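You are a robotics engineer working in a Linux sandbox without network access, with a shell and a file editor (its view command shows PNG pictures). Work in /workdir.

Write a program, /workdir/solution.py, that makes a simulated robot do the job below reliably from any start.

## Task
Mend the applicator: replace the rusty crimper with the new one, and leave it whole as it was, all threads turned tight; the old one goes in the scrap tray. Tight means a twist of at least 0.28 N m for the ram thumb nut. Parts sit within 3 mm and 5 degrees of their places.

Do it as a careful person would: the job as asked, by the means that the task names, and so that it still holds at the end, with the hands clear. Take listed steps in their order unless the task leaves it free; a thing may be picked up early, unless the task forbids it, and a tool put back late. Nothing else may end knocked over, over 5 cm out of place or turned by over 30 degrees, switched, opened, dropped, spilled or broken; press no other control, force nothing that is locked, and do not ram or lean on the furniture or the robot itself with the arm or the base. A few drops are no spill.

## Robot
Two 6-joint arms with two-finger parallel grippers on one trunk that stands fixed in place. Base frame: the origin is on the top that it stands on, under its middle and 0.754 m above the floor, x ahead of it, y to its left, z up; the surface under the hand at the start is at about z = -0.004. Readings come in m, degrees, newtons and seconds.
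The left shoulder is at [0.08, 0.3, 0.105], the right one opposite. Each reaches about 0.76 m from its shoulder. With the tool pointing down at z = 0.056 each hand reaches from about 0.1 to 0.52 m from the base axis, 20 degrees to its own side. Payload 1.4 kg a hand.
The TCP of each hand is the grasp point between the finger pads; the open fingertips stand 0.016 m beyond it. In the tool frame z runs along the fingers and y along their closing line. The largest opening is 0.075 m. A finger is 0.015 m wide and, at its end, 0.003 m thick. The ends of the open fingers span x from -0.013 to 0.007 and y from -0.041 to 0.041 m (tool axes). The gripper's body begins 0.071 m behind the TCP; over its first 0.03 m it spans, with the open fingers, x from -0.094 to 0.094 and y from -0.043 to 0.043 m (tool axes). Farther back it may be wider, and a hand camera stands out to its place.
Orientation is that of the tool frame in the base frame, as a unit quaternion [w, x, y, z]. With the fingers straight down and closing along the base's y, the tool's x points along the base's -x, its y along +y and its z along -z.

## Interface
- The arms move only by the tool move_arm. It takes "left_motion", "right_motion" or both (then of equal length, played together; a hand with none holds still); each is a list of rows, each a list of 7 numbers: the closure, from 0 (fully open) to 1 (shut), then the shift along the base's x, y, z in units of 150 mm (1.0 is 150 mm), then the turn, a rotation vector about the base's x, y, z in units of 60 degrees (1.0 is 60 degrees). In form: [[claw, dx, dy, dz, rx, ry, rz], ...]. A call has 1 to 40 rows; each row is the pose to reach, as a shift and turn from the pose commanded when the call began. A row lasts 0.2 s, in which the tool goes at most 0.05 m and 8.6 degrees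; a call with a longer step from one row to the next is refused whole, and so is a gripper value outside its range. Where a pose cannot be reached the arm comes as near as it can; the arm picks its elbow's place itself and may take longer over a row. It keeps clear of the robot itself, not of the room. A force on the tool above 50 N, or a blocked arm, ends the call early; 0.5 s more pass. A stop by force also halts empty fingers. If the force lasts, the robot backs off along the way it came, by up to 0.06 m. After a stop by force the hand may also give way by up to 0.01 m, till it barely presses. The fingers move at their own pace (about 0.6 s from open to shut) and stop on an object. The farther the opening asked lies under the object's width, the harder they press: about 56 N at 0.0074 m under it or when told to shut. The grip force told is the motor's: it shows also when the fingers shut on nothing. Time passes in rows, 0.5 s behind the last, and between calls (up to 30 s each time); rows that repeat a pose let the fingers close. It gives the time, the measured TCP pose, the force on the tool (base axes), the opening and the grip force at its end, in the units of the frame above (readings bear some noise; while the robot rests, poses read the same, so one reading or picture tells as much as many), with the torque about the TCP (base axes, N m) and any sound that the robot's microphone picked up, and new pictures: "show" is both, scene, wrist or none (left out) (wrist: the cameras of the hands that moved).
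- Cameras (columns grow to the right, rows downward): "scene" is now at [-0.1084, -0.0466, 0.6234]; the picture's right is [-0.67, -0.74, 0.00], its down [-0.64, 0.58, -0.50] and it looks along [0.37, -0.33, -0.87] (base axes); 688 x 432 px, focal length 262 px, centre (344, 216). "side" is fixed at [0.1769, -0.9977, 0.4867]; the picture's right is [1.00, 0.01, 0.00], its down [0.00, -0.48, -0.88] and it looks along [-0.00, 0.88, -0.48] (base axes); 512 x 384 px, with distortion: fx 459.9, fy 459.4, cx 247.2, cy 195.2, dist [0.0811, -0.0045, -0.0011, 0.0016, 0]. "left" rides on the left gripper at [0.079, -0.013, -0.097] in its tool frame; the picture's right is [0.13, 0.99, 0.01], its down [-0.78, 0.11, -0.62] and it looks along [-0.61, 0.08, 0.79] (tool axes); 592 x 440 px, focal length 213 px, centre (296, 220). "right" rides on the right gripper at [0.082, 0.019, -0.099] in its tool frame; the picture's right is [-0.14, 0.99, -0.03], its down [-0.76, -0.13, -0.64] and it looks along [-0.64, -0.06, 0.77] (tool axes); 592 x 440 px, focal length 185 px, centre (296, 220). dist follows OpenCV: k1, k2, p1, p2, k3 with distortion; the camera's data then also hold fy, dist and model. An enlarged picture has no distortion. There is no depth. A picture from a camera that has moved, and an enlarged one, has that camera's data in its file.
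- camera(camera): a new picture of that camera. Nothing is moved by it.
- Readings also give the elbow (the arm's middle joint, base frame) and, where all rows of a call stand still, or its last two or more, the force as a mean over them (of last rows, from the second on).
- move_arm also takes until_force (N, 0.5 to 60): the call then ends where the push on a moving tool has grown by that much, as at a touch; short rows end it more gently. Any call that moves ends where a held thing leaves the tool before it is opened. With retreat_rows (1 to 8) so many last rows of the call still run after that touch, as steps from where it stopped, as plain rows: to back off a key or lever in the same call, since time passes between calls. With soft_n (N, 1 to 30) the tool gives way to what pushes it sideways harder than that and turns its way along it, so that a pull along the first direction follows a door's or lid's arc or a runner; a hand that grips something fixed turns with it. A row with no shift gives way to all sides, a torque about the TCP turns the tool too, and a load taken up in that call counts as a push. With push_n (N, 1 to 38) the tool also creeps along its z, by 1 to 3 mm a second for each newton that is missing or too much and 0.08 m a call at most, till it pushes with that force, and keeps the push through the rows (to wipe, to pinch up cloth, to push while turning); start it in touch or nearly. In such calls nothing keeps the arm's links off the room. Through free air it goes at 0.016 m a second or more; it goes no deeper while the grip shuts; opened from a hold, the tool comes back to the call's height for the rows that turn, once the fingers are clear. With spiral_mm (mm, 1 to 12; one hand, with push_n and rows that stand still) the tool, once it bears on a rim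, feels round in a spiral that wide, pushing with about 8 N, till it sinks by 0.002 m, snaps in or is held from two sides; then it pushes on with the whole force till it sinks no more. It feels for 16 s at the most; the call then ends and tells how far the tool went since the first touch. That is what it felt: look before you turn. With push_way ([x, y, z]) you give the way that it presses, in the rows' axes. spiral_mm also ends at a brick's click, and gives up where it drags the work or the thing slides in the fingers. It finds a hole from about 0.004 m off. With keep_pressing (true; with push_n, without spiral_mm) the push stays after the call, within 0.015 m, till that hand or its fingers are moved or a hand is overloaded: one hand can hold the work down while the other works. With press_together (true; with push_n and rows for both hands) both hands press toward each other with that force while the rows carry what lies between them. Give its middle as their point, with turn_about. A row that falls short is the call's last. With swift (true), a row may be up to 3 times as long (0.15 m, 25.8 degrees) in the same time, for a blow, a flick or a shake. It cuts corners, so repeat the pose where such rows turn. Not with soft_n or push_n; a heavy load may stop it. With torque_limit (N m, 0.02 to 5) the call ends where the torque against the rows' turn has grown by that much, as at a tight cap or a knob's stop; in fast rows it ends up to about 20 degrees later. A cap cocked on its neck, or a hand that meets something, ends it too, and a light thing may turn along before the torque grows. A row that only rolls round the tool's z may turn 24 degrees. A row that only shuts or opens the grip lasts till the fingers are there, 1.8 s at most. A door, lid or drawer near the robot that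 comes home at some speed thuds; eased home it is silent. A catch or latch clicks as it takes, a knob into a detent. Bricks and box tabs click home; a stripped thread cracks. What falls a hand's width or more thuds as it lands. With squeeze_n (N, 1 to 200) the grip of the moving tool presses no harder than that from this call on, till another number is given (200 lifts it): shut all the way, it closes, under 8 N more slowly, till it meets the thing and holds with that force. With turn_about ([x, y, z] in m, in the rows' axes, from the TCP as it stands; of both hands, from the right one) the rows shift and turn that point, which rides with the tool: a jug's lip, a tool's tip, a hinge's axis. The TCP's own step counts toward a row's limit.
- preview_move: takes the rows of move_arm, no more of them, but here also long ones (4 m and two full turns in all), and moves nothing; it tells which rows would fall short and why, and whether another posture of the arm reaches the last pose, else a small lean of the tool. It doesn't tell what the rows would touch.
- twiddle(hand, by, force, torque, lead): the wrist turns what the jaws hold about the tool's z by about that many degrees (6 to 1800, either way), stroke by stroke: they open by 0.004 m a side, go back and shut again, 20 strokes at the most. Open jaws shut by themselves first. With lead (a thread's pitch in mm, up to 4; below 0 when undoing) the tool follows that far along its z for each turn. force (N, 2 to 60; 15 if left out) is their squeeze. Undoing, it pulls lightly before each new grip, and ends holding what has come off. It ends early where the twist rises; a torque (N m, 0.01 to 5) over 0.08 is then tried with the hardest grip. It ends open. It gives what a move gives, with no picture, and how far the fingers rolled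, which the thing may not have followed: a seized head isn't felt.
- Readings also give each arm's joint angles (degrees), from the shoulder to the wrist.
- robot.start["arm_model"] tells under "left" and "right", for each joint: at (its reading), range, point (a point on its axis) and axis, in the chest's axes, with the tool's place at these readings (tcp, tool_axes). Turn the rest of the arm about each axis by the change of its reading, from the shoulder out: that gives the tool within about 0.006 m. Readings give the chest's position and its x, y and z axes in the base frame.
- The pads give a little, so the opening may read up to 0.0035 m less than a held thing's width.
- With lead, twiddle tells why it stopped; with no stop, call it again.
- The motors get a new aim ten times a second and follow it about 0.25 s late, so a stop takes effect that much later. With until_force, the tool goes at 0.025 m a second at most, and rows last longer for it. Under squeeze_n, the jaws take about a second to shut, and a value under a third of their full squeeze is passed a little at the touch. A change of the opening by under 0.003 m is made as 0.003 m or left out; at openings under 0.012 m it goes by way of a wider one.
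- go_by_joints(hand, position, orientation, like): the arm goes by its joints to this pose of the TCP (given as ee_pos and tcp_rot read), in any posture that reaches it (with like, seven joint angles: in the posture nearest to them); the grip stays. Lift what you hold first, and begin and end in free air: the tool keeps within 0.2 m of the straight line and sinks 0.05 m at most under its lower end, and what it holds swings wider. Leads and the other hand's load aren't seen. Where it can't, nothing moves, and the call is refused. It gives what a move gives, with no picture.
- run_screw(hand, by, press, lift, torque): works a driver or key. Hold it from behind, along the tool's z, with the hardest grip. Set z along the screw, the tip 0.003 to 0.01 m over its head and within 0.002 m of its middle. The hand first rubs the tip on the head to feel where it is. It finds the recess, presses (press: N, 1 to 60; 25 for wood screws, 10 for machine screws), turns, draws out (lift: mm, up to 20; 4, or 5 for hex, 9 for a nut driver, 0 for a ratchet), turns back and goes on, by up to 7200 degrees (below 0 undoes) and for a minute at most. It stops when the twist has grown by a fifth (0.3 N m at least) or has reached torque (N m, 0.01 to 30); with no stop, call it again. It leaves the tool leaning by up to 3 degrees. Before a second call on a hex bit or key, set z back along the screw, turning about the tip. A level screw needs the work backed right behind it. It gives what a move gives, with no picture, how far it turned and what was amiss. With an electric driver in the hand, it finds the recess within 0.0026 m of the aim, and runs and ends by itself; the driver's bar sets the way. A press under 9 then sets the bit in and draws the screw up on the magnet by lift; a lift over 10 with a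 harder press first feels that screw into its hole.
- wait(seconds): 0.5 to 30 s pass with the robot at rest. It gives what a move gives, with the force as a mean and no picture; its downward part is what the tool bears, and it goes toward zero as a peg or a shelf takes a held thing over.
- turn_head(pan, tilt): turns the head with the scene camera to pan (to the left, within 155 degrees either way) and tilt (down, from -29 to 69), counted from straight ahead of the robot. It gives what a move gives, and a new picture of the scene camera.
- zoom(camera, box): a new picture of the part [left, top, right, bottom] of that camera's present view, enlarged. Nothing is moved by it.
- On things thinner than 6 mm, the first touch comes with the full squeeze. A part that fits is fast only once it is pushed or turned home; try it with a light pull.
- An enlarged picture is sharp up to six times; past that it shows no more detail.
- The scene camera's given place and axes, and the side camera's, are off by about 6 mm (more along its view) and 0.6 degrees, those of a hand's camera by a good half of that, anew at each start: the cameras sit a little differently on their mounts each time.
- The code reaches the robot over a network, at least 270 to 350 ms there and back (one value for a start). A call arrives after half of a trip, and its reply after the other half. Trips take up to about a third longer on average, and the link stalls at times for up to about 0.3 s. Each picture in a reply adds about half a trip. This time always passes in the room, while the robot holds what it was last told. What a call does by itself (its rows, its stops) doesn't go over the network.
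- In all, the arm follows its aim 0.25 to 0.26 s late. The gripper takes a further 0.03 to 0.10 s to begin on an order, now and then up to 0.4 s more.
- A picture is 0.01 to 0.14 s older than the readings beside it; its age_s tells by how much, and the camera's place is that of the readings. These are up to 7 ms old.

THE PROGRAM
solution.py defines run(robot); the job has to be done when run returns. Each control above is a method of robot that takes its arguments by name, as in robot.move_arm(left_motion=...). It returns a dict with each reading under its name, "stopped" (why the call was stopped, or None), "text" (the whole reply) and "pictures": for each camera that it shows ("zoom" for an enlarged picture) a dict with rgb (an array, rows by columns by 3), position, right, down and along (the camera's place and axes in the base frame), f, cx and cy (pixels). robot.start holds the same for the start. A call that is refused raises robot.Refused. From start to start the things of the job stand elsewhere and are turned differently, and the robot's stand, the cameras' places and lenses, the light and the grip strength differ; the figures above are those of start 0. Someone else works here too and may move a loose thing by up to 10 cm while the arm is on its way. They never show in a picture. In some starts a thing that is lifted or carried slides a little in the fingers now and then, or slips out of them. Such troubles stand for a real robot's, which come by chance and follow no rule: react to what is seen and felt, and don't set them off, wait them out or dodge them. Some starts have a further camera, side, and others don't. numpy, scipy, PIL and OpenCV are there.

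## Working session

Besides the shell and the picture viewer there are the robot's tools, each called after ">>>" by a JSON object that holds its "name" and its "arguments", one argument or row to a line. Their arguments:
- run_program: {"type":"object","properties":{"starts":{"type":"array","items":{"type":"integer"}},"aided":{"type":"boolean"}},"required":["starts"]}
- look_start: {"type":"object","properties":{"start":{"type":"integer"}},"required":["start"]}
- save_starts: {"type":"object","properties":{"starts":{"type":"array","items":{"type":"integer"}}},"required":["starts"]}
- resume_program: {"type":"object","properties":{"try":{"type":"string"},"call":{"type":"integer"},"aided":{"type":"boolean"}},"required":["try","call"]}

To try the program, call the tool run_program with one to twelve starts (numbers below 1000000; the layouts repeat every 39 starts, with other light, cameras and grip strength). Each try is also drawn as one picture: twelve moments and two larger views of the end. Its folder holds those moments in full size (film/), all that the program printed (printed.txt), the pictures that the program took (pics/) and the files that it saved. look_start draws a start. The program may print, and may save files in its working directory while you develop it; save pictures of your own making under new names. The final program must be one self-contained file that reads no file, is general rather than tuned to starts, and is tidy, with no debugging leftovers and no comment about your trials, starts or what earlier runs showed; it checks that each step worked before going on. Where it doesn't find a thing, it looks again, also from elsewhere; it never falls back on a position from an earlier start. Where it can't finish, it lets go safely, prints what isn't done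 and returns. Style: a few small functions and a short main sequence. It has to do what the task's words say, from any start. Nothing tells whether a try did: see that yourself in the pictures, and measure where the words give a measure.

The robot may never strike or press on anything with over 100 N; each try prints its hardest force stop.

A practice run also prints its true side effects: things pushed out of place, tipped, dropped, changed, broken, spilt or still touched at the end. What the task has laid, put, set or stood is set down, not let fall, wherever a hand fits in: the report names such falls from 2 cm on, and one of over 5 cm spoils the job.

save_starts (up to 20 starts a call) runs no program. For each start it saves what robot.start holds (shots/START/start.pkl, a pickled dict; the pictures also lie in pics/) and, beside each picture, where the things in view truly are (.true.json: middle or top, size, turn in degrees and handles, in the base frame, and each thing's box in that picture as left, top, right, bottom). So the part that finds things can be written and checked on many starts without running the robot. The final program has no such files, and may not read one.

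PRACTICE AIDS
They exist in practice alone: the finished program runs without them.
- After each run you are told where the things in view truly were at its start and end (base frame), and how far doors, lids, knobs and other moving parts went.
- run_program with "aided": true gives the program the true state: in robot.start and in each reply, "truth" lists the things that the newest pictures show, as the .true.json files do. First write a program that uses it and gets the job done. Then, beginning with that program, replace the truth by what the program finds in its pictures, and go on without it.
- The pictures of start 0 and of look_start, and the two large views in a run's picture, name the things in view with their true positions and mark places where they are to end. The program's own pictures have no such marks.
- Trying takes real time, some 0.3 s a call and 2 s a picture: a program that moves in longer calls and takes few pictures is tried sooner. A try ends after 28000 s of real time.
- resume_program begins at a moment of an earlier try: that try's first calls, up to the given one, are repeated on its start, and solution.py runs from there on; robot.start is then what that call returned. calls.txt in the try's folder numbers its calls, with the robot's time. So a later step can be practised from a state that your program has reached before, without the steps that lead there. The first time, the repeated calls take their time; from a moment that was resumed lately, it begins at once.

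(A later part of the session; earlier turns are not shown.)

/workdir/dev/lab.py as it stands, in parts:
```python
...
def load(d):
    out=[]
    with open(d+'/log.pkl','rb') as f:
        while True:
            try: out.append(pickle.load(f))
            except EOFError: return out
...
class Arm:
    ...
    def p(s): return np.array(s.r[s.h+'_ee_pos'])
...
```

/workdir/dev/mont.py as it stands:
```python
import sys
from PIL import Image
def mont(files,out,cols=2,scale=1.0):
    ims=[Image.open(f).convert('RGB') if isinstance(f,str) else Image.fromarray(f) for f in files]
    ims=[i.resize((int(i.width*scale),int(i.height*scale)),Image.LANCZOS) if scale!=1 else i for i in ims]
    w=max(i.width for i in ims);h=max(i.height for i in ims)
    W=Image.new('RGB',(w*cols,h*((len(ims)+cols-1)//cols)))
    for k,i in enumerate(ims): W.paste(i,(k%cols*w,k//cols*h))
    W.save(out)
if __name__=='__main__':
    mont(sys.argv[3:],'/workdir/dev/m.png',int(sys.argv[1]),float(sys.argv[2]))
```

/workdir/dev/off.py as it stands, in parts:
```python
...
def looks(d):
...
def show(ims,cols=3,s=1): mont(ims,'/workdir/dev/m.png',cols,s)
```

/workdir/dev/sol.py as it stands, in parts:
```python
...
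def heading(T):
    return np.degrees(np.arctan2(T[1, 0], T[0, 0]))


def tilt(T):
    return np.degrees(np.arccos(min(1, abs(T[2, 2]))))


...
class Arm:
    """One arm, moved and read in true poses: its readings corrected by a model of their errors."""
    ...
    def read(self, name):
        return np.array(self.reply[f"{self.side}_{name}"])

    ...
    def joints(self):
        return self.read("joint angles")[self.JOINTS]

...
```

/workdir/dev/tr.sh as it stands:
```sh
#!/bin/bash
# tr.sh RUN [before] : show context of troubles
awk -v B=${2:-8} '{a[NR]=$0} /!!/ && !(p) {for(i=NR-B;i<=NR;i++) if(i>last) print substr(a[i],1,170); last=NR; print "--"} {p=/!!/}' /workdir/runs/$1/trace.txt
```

```bash
cd /workdir && dev/tr.sh 021_start23 26; dev/tr.sh 021_start34 14
```

```text
 299     close_on new crimper gap -1.0 [-0.  -0.2 16.2] yaw 180.0 tilt 0.1
 306     free_place new crimper [204.  -6.   0.   0.   0.  -0.]
 306     > set_down  t 726.2 real 475
 308       slide  [-1.1  1.5  4.9  0.3  0.2  0.2] F[-0.3  1.5  8. ] Tz-0.05 gap19.0
 310       slide  [-0.5 -1.2  0.5 -0.2 -0.2 -0.2] F[ 0.  -0.1 -2.1] Tz-0.04 gap34.2
 311       spot new crimper r40 0.97 [201.7  -6.6   3.   -0.    0.    0.5]
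 311     choose_hold new crimper None
 312     choose_hold new crimper [ 0.   0.  16.2] yaw 180.0 tilt 0.0
 314     spot new crimper r40 0.98 [201.6  -6.1   2.5   0.    0.    0.7]
 318     settle  [-0.1 -0.7 -0.1  0.1 -0.   0.2] F[ 0.3 -0.7 -0.2] Tz0.03 gap34.2
 319     close_on new crimper gap -1.0 [ 0.7 -0.2 16.1] yaw -180.0 tilt 0.1
 326     free_place new crimper [204.  -2.   0.   0.   0.  -0.]
 326     > set_down  t 766.0 real 500
 328       slide  [-1.   1.6  4.2  0.2  0.2  0.2] F[0.2 0.1 7.7] Tz-0.01 gap19.0
 330       slide  [ 0.7 -1.7  0.9 -0.5 -0.  -0.1] F[-0.9  0.1 -1.9] Tz0.0 gap34.2
 331       spot new crimper r40 0.98 [201.9  -2.6   2.7  -0.    0.    0.2]
 331     choose_hold new crimper None
 332     choose_hold new crimper [ 0.   0.  16.2] yaw 180.0 tilt 0.0
 334     spot new crimper r40 0.97 [202.6  -2.8   2.6  -0.    0.    0.1]
 338     settle  [-0.2 -0.4  0.   0.   0.1  0. ] F[ 0.9  1.2 -0.7] Tz-0.02 gap34.2
 339     close_on new crimper gap -1.0 [ 0.4 -0.2 16.2] yaw -180.0 tilt 0.1
 346     free_place new crimper [204.  -4.   0.   0.   0.  -0.]
 346     > set_down  t 806.1 real 525
 348       slide  [-0.7  1.6  4.2  0.4  0.1  0.4] F[-0.5  0.   6.8] Tz-0.01 gap19.0
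 350       slide  [ 0.8  0.1  0.1 -0.3 -0.2  0.1] F[-0.4  0.  -1.6] Tz0.01 gap34.2
 351       spot new crimper r40 0.98 [201.4  -4.6   2.9   0.    0.    0.5]
 351     !! fetch new crimper the new crimper could not be grasped
--
 119     widest_stroke thumb nut -112..112 free 0.00
 121     settle  [ 0.7 -1.1  0.2  0.   0.1 -0.5] F[-0.1 -0.2 -1.2] Tz0.01 gap37.9
 122     settle  [-0.1 -0.1  0.2 -0.   0.  -0.1] F[ 0.3 -0.4 -1. ] Tz0.02 gap37.9
 123     close_on thumb nut gap -1.7 [-3.   0.  20.7] yaw 180.0 tilt 0.0
 145     slide  [ -1.6  -0.6 -10.4  -0.1   0.3  -0.1] F[  0.6  -4.1 -14.8] Tz-0.06 gap22.1
 146     slide  [-0.1 -0.3  0.1 -0.1  0.1 -0.1] F[-3.3 -1.   2.2] Tz0.0 gap22.1
 152     slide  [ -1.3  -0.6 -10.5  -0.2   0.2  -0.2] F[ -0.5  -4.1 -13.8] Tz0.02 gap22.3
 153     slide  [ 0.4 -0.2 -0.1  0.  -0.  -0.3] F[-2.  -1.3  0.5] Tz0.03 gap22.3
 159     slide  [ -1.3  -1.  -10.6  -0.4   0.7  -0.1] F[ -1.1  -3.  -14.8] Tz-0.03 gap22.1
 160     slide  [ 0.3 -0.5 -0.2 -0.   0.2  0.1] F[1.3 1.6 1.1] Tz-0.06 gap22.1
 166     slide  [ 0.5  0.5  1.4 -0.  -0.   0.1] F[-0.5 -0.8 -2.8] Tz0.01 gap22.1
 167     slide  [ 0.2 -0.5  0.7 -0.1  0.  -0. ] F[-2.   0.5 -3. ] Tz-0.05 gap22.1
 167   > set_down  t 436.8 real 303
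 168     follow  stopped in row 35 (left hand): the held thing left the tool; the commanded pose is now the measured one
 169     !! set_down  the thumb nut is not between the fingers
--
 169 > lay_aside thumb nut t 446.3 real 309
 185   free_place thumb nut [204.  52.   0.   0.   0.   0.]
 185   > fetch thumb nut t 471.5 real 322
 190     > find thumb nut t 471.5 real 323
 192       spot thumb nut r280 1.00 [135.4 -31.3   0.    0.   -0.    1.8]
 193       spot thumb nut r40 1.00 [135.4 -31.3  -0.   -0.    0.    1.8]
 194     choose_hold thumb nut [-3.   0.  20.7] yaw 180.0 tilt 0.0
 196     spot thumb nut r40 0.80 [135.5 -31.5   0.1   0.   -0.    1.8]
 199     settle  [-0.1 -0.4 -0.2 -0.1  0.1 -0. ] F[-0.6 -0.2  0.2] Tz0.0 gap37.9
 200     close_on thumb nut gap -1.5 [-2.6 -0.1 20.5] yaw 180.0 tilt 0.1
 200   > set_down  t 489.4 real 330
 202     slide  [-1.8  1.   2.1  0.1  0.  -0.2] F[-2.2  0.1  5.3] Tz0.03 gap22.3
 204     slide  [ 0.4 -1.6 -0.9  0.1  0.1 -0.2] F[-1.1  0.7 -1.6] Tz0.02 gap37.2
 205     spot thumb nut r40 0.65 [204.1  49.4   0.2   0.   -0.    1.7]
 205     !! set_down  the thumb nut does not lie where it was put
--
```

```bash
cd /workdir && cat > dev/mv.py <<'E'
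"""mv.py RUN a b : hand (applicator frame) after each move"""
from off import *
d=sorted(glob.glob(f'/workdir/runs/{sys.argv[1]}*'),key=len)[0];L=load(d)
a,m=pickle.load(open(sorted(glob.glob(d+'/job*.pkl'))[0],'rb'));arm=Arm.__new__(Arm);arm.__dict__.update(a)
for n,name,kw,r in L[int(sys.argv[2]):int(sys.argv[3])+1]:
    if name=='move_arm':
        arm.reply=r;h=inv(m['body'])@arm.hand
        print(n,len(kw[arm.side+'_motion']),h[:3,3].round(1),'yaw %.0f tilt %.1f'%(heading(h),tilt(h)),arm.joints.round(0),arm.read('force'),'gap %.1f'%arm.gap,' '.join(l[:150] for l in r['text'].split('\n') if 'reach' in l or 'stopped' in l))
    elif name=='preview_move': print(n,'  ',r['text'][:130])
E
python dev/mv.py 021_start38 252 265; sed -n '/^ 213/,/^ 231/p' runs/021_start38/trace.txt | grep -E "slide|spot|tray"| cut -c1-150; echo; sed -n '/^ 183/,/^ 216/p' runs/021_start9/trace.txt | grep -E "slide|spot|free"| cut -c1-150; for s in 17 38 9 27 29 23 37 34; do head -1 runs/021_start$s/trace.txt | cut -c6-140;  awk '/> set_down/{f=1;next} f==1&&/slide/{gsub(/[\[\]]/," ");z=$5;f=2} f==2&&/spot/{sub(/.*\[/,"");gsub(/\]/,"");printf "  (%d,%d) touch %s seen %s;",$1,$2,z,$3;f=0} END{print ""}' runs/021_start$s/trace.txt; done
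```

```text
252 21 [215.1 -26.2  32.4] yaw -179 tilt 1.2 [ 54.   2. 125.  52.  88. -36.] [ 0.4 -1.3 -0.2] gap 19.5 
253 6 [212.6 -28.8  17.4] yaw -180 tilt 0.4 [ 54.   4. 128.  49.  88. -36.] [ 0.4 -2.2  9. ] gap 19.5 
254 2 [212.7 -30.   18.2] yaw -180 tilt 0.7 [ 54.   3. 128.  49.  88. -36.] [-0.3 -0.2  0.3] gap 34.6 
255 5 [212.8 -28.7  43.1] yaw -180 tilt 0.5 [ 54.   1. 124.  55.  88. -36.] [ 0.3 -0.2 -1.2] gap 34.6 
257    every row is in reach
258 5 [165.1 -28.1  46.3] yaw 179 tilt 0.8 [ 47.  -7. 131.  56.  88. -45.] [-0.2 -0.2  1.3] gap 34.6 
260 3 [163.2 -30.2  25.9] yaw 179 tilt 0.8 [ 47.  -5. 134.  52.  88. -45.] [-0.3 -0.3  1.1] gap 34.6 
261 2 [161.2 -31.   17.8] yaw 179 tilt 1.2 [ 47.  -4. 136.  50.  88. -45.] [-2.4  0.   6.4] gap 34.3 
262 14 [161.6 -31.3  17.7] yaw 179 tilt 1.0 [ 47.  -4. 136.  50.  88. -45.] [-1.5  0.4  3.4] gap 34.3 
263 14 [161.5 -30.4  17.6] yaw 178 tilt 0.8 [ 47.  -4. 136.  50.  88. -46.] [-0.1 -1.6  5.2] gap 34.3 
264 14 [161.8 -30.3  17.5] yaw 178 tilt 1.2 [ 47.  -4. 135.  50.  89. -45.] [-2.   0.   4.1] gap 34.3 
265 14 [161.9 -30.2  17.5] yaw 179 tilt 0.7 [ 47.  -4. 136.  50.  88. -45.] [-3.1  1.8  4.7] gap 34.3 
 213     slide  [ 0.  -1.8  8.6 -0.1  0.2 -0.3] F[1.  1.4 7.4] Tz0.01 gap19.2
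 213   > find_tray  t 504.4 real 314
 215   find_tray  [-277.7   38.5    4.     0.     0.   165.7]
 218   tray_below  True
 220     slide  [ 0.4  0.6  7.7  0.1 -0.  -0.1] F[0.1 0.1 5.9] Tz-0.05 gap19.2
 222     slide  [ 0.3  0.1 -1.2 -0.5  0.4 -0. ] F[-0.4  0.1 -1.2] Tz-0.01 gap34.3
 223     spot rusty crimper r40 0.96 [-260.5   34.5    6.1    0.1   -0.   165.4]
 223   > find_tray  t 520.0 real 324
 226   find_tray  [-277.7   38.3    4.     0.     0.   165.9]
 239     spot new crimper r40 0.95 [ 154.5 -113.    13.7    0.    -0.1    3. ]
 253       slide  [-1.2 -0.5  2.3 -0.2  0.3  0.3] F[ 0.4 -2.2  9. ] Tz0.02 gap19.5
 255       slide  [-1.1 -0.6 -4.1 -0.3  0.4  0.3] F[ 0.3 -0.2 -1.2] Tz-0.04 gap34.6
 256       spot new crimper r40 0.97 [164.3 -27.4   1.1   0.   -0.1  -1.7]
 259     spot new crimper r40 1.00 [164.1 -27.2   1.3   0.    0.1  -1.6]
 270     spot new crimper r40 1.00 [164.2 -27.2   1.1   0.    0.   -1.6]
 281     spot new crimper r40 1.00 [164.4 -27.4   1.1   0.    0.   -1.6]
 292     spot new crimper r40 1.00 [165.2 -27.8   1.3   0.    0.   -1.8]
 303     spot new crimper r40 1.00 [164.1 -27.2   1.1   0.    0.1  -1.6]

left body [239.6 334.3  -3.3] -91.7 k 1.059 off [-0.   0.6  0.6  1.   0.8 -0.6] stand [-0.1 -1.5] sag [1.4 2.7]
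  (12,92) touch 2.9 seen 0.1;  (-63,91) touch 2.1 seen 0.1;  (90,92) touch 3.5 seen 1.7;  (100,151) touch 3.4 seen 1.9;  (170,56) touch 3.5 seen 1.9;  (-182,79) touch 2.5 seen 5.6;  (-214,-73) touch 7.5 seen 1.2;
left body [244.5 344.7  -5.1] -91.4 k 1.006 off [ 0.   0.   0.1 -0.   1.3 -0.5] stand [-0.1 -0.6] sag [1.5 1.7]
  (4,92) touch 3.6 seen 0.1;  (-64,89) touch 2.8 seen 0.;  (78,89) touch 3.4 seen 1.5;  (177,105) touch 4.1 seen 1.8;  (171,46) touch 3.1 seen 1.6;  (-260,34) touch 7.7 seen 6.1;  (164,-27) touch 2.3 seen 1.1;
left body [230.4 341.6  -7.2] -88.2 k 0.982 off [ 0.   0.2  0.1  0.4 -0.1  0.9] stand [-0.2 -1. ] sag [2.  3.4]
  (17,87) touch 5.1 seen 0.1;  (-65,88) touch 3.2 seen 0.1;  (91,85) touch 3.1 seen 1.7;  (157,-2) touch 7.8 seen 1.7;  (201,58) touch 3.4 seen 2.2;  (-304,-78) touch 3.1 seen 5.8;  (-169,88) touch 2.2 seen 0.7;
left body [243.4 321.8  -5.8] -95.7 k 0.962 off [-0.   0.1  0.4  0.6  0.8 -3.4] stand [-0.2 -0.6] sag [1.7 2. ]
  (-61,88) touch 3.8 seen 0.;  (17,90) touch 3.1 seen 0.1;  (89,87) touch 3.4 seen 1.4;  (155,40) touch 3.1 seen 1.;  (-136,83) touch 2.4 seen 0.4;  (-113,-108) touch 3.1 seen 4.8;  (192,117) touch 6.4 seen 1.8;
left body [205.2 223.6  -8. ] -88.0 k 1.073 off [0.  0.7 0.6 1.3 1.9 1.6] stand [-0.2 -1.4] sag [0.8 3.4]
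  (7,93) touch 0.9 seen 0.1;  (-57,95) touch 0.9 seen 0.1;  (79,116) touch 2.7 seen 1.8;  (154,-1) touch 2.4 seen 0.7;  (151,61) touch 2.5 seen 1.4;  (-248,-113) touch 1.4 seen 3.6;
right body [ 183.  -206.6   -4.1] -86.6 k 1.002 off [ 0.   0.3  0.4 -3.1 -3.   1.7] stand [-0.5 -1.1] sag [1.7 4.4]
  (0,88) touch 2.2 seen 0.;  (55,90) touch 4. seen 0.1;  (-72,90) touch 3. seen 1.1;  (109,136) touch 3.4 seen 2.1;  (233,165) touch 4.3 seen 2.4;  (-289,-43) touch 5.4 seen 5.1;  (199,-4) touch 4.2 seen 3.;  (204,0) touch 5.6 seen 3.;  (201,-6) touch 4.9 seen 3.;  (201,-2) touch 4.2 seen 2.7;  (201,-4) touch 4.2 seen 2.9;
right body [ 242.8 -329.9   -1.4] -92.1 k 1.082 off [ 0.   0.2  0.1 -0.   0.9 -0.1] stand [-0.1 -0.7] sag [1.  2.4]
  (143,-3) touch 1.8 seen 0.1;  (189,47) touch 2.2 seen 0.1;  (228,-6) touch 3.4 seen 2.1;  (184,-154) touch 2.4 seen -0.2;  (160,-214) touch 2.3 seen 0.3;  (-270,-129) touch 1.5 seen 3.4;
left body [259.3 339.8 -13.4] -91.1 k 0.952 off [ 0.  -0.2  0.3 -4.1  2.  -0.1] stand [-0.2 -0.3] sag [1.2 1.7]
  (144,34) touch 3. seen 0.2;  (204,49) touch 2.1 seen 0.2;  (142,-55) touch 1.3 seen 0.1;  (218,50) touch 4.5 seen 2.8;  (183,-99) touch 3.2 seen 1.6;  (218,-163) touch 4.1 seen 2.4;  (-200,-85) touch 2.4 seen 4.3;
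```

```bash
cd /workdir/dev
python - <<'E'
from off import *
P={p.n:p for p in looks('021_start34')}
Q={p.n:p for p in looks('021_start27')}
print([(n,p.tag) for n,p in Q.items() if 256<n<275]);print([(n,p.tag) for n,p in P.items() if 'measure_hold thumb' in p.tag or 'rise_of thumb' in p.tag])
ns=[n for n,p in P.items() if 'measure_hold thumb' in p.tag or 'rise_of thumb' in p.tag]
show([P[n].rgb for n in (193,196,205,*ns[:3])],3,.7)
E
```

```text
[(263, 'find new crimper'), (264, 'find new crimper'), (267, 'fetch new crimper')]
[(524, 'rise_of thumb nut'), (650, 'rise_of thumb nut')]
```

View /workdir/dev/m.png

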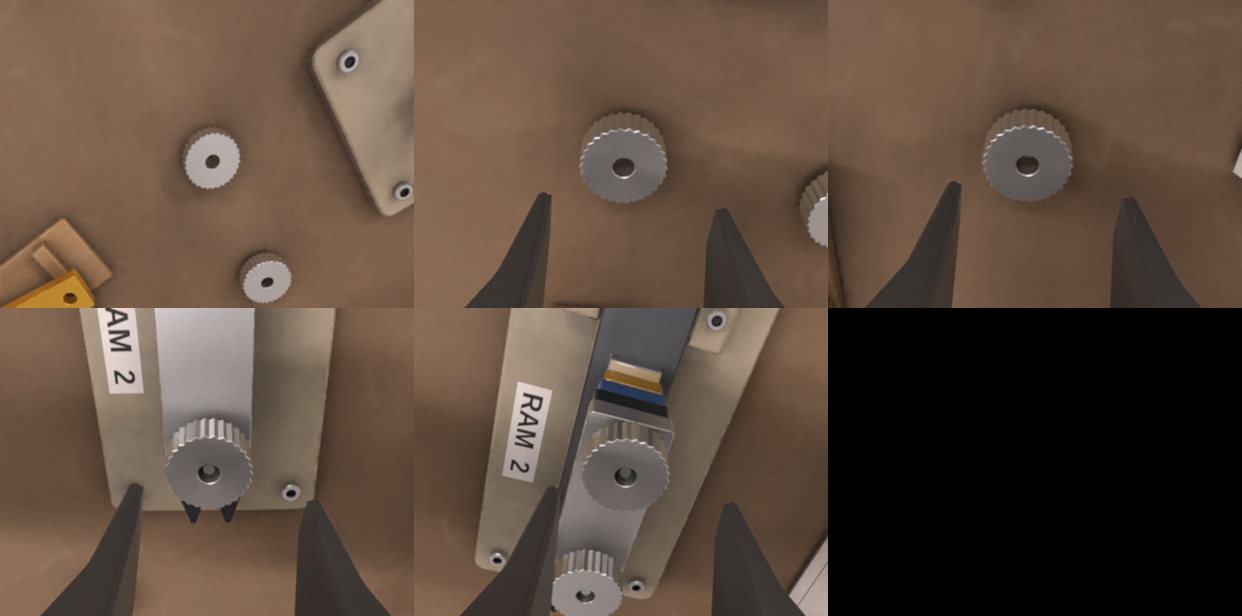

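```bash
cd /workdir && for s in 17 38 9 27 29 23 37 34; do echo -n "$s: "; grep measure_hold runs/021_start$s/trace.txt | sed 's/.*measure_hold *//; s/yaw [-0-9.]* //; s/  */ /g' | tr '\n' ';'; echo; done; grep -h -A14 "> screw_down" runs/021_start9/trace.txt | cut -c1-190 | head -12; grep -h -B1 "see_body" runs/021_start{17,27,29,23,37,34}/trace.txt | grep feel | sed 's/.*Tz/Tz/'; grep -h "widest" runs/021_start*/trace.txt | sed 's/.*nut //' | sort | uniq -c; grep -c "torque grew" runs/021_start*/trace.txt | tr '\n' ' '; grep -h rise_of runs/021_start*/trace.txt | sed 's/.*rise_of //' | awk '{printf "%s %s %s; ",$2,$3,$4}'
```

```text
17: 0.83 [ 0.4 0.1 16.4] tilt 1.1;0.96 [ 1.3 0.4 16.1] tilt 0.1;0.90 [ 0.9 0.3 16.8] tilt 0.5;0.98 [ 1.4 -0.1 16.6] tilt 0.2;0.63 [ 0.2 -3.3 20.1] tilt 0.9;0.76 [ 1. -3.4 19.5] tilt 0.4;
38: 
9: 0.85 [ 0.4 0.2 16.8] tilt 0.5;0.89 [ 0.7 -0.3 15.8] tilt 0.1;0.93 [ 0.3 -0.2 16.7] tilt 0.6;0.92 [ 0.8 -0.1 16.3] tilt 0.2;0.88 [ 0.1 -2.6 20.4] tilt 0.7;0.83 [ 1.4 -4.4 20.2] tilt 0.5;
27: 0.97 [ 0.3 -0. 17.1] tilt 0.9;0.95 [-1.7 0. 16.5] tilt 0.5;0.93 [ 1.5 0.3 16.8] tilt 0.5;0.96 [ 1.8 -0.2 16.2] tilt 0.4;0.96 [-0.1 0.1 16.8] tilt 0.4;0.81 [ 0.5 -4.2 19.8] tilt 0.5;0.86 [ 1.4 -3. 20.9] tilt 0.6;
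29: 0.88 [-0.6 -0.1 15.8] tilt 0.2;0.88 [-0.6 -0. 15.5] tilt 0.4;0.93 [ 0.8 0.1 15.9] tilt 0.5;0.90 [ 0.8 0.2 16.3] tilt 0.3;0.95 [-1.5 0.8 16.5] tilt 0.6;0.79 [-2.7 -2.7 21. ] tilt 0.0;0.72 [-1.6 -3. 19.4] tilt 0.2;
23: 0.87 [-0.4 0.7 15.7] tilt 0.4;0.98 [ 1.6 0.8 16.6] tilt 0.3;0.89 [ 0.1 0.6 16.7] tilt 0.7;0.91 [-1.4 0.7 16.4] tilt 0.3;0.74 [ 0.6 -0.9 22.3] tilt 0.6;0.85 [ 1.9 -2.9 19.7] tilt 0.5;
37: 0.91 [ 0.7 0.1 16.4] tilt 0.2;0.94 [ 0.5 0.1 16. ] tilt 0.3;0.91 [ 2.4 -0.1 16.5] tilt 0.6;0.90 [ 0.4 -0. 16. ] tilt 0.2;0.73 [-1.3 -3.3 21.7] tilt 0.2;0.70 [-0.5 -3.2 20.6] tilt 0.2;
34: 0.83 [-0.2 0.1 15.4] tilt 1.0;0.95 [ 1.4 0.1 16.1] tilt 0.3;0.86 [ 0.8 -0.1 16.7] tilt 0.5;0.99 [ 0.5 -0. 16.5] tilt 0.3;0.55 [-0.1 -2.5 20.9] tilt 0.1;0.74 [ 1. -2.9 20.8] tilt 0.6;
 396   > screw_down thumb nut t 922.4 real 543
 451     feel_round  56/56 [-0.5  0.6  0.1 -0.   0.6  0.6] F[ 2.2  0.4 -0.6] Tz0.06 gap22.7 9 8 7 4 8 7 5 4 5 5 8 8 6 6
 469     feel_round  29/56 [ 0.3 -0.7  0.5 -0.5 -0.1  5.6] F[0.9 3.  1.6] Tz0.62 gap23.4 5 8 8 6 6 4 5 9 13 17 45 40 45 49 56 62
 472   see_body  0.99 [-0.4 -0.7  0.6  0.   0.   0.1]
 473   rise_of thumb nut -0.4 0.86 0.84 0.14 0.09
 473 > mount thumb nut t 1112.8 real 674
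 473   > fetch thumb nut t 1112.8 real 674
 474     choose_hold thumb nut [-3.   0.  20.7] yaw 180.0 tilt 0.0
 476     spot thumb nut r40 0.88 [-67.   87.4   0.   -0.   -0.   -0. ]
 479     settle  [ 0.   0.3  0.3 -0.1  0.4  0.3] F[1.2 0.  0. ] Tz0.01 gap38.4
 480     close_on thumb nut gap -1.4 [-3.3  0.  21. ] yaw -179.7 tilt 0.4
 481   widest_stroke thumb nut -112..112 free 4.36
Tz0.64 gap24.8 11 3 3 7 7 6 9 8 7 9 16 23 45 60 53 64
Tz0.69 gap24.8 4 10 4 7 2 31 28 20 10 23 34 40 42 52 61 69
Tz0.6 gap22.5 7 4 7 11 9 10 4 10 8 22 42 51 51 55 56 60
Tz0.62 gap22.9 7 9 9 2 -2 11 11 7 3 21 45 35 45 53 71 62
Tz0.57 gap25.3 8 1 17 25 22 30 24 35 15 12 22 35 45 43 61 56
Tz0.54 gap25.1 34 50 42 43 18 33 47 56 52 35 28 23 16 33 48 54
Tz0.59 gap23.5 15 41 22 17 31 50 18 17 27 34 47 44 54 54 57 59
Tz0.56 gap23.5 3 7 7 9 7 13 42 46 45 47 60 21 30 45 52 56
Tz0.71 gap25.4 8 6 6 6 7 5 7 8 10 24 52 46 55 53 68 71
Tz0.66 gap25.4 10 2 11 8 8 5 10 7 7 22 35 53 49 53 62 66
Tz0.57 gap22.1 4 -2 4 7 10 26 17 18 21 26 33 45 43 51 67 56
Tz0.65 gap22.1 8 9 3 9 8 5 5 5 6 19 32 46 42 42 60 65
     16 -112..112 free 0.00
      3 -112..112 free 3.73
      5 -112..112 free 4.36
      3 -112..112 free 4.98
      2 -112..112 free 5.60
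      1 -112..112 free 6.22
runs/021_start17/trace.txt:0 runs/021_start23/trace.txt:0 runs/021_start27/trace.txt:2 runs/021_start29/trace.txt:0 runs/021_start34/trace.txt:0 runs/021_start37/trace.txt:0 runs/021_start38/trace.txt:0 runs/021_start9/trace.txt:2 crimper -0.4 0.90; spacer -0.1 0.98; punch -1.3 0.89; plate 0.3 0.92; nut -0.2 0.78; nut -0.2 0.88; crimper 0.7 0.95; spacer -0.5 0.79; punch -1.3 0.91; plate 0.4 0.86; nut -0.2 0.84; nut -0.4 0.75; crimper -0.7 0.91; spacer -0.6 1.00; punch -1.1 0.96; plate -0.6 0.88; nut -0.3 0.88; nut -0.5 0.91; crimper -0.7 0.92; spacer -0.9 0.92; punch -1.2 0.87; plate 0.8 0.90; nut -0.2 0.81; nut 0.1 0.80; crimper -0.4 0.93; spacer -0.5 1.00; punch -1.1 0.93; plate -0.1 0.94; nut -0.4 0.72; nut -0.3 0.84; crimper -0.5 0.94; spacer -0.4 0.87; punch -0.7 0.86; plate -0.1 0.91; nut -0.2 0.84; nut -0.2 0.81; crimper -0.6 0.90; spacer -0.1 0.98; punch -0.7 0.92; plate 0.0 0.91; nut -0.4 0.86; nut 0.0 0.84; 
```

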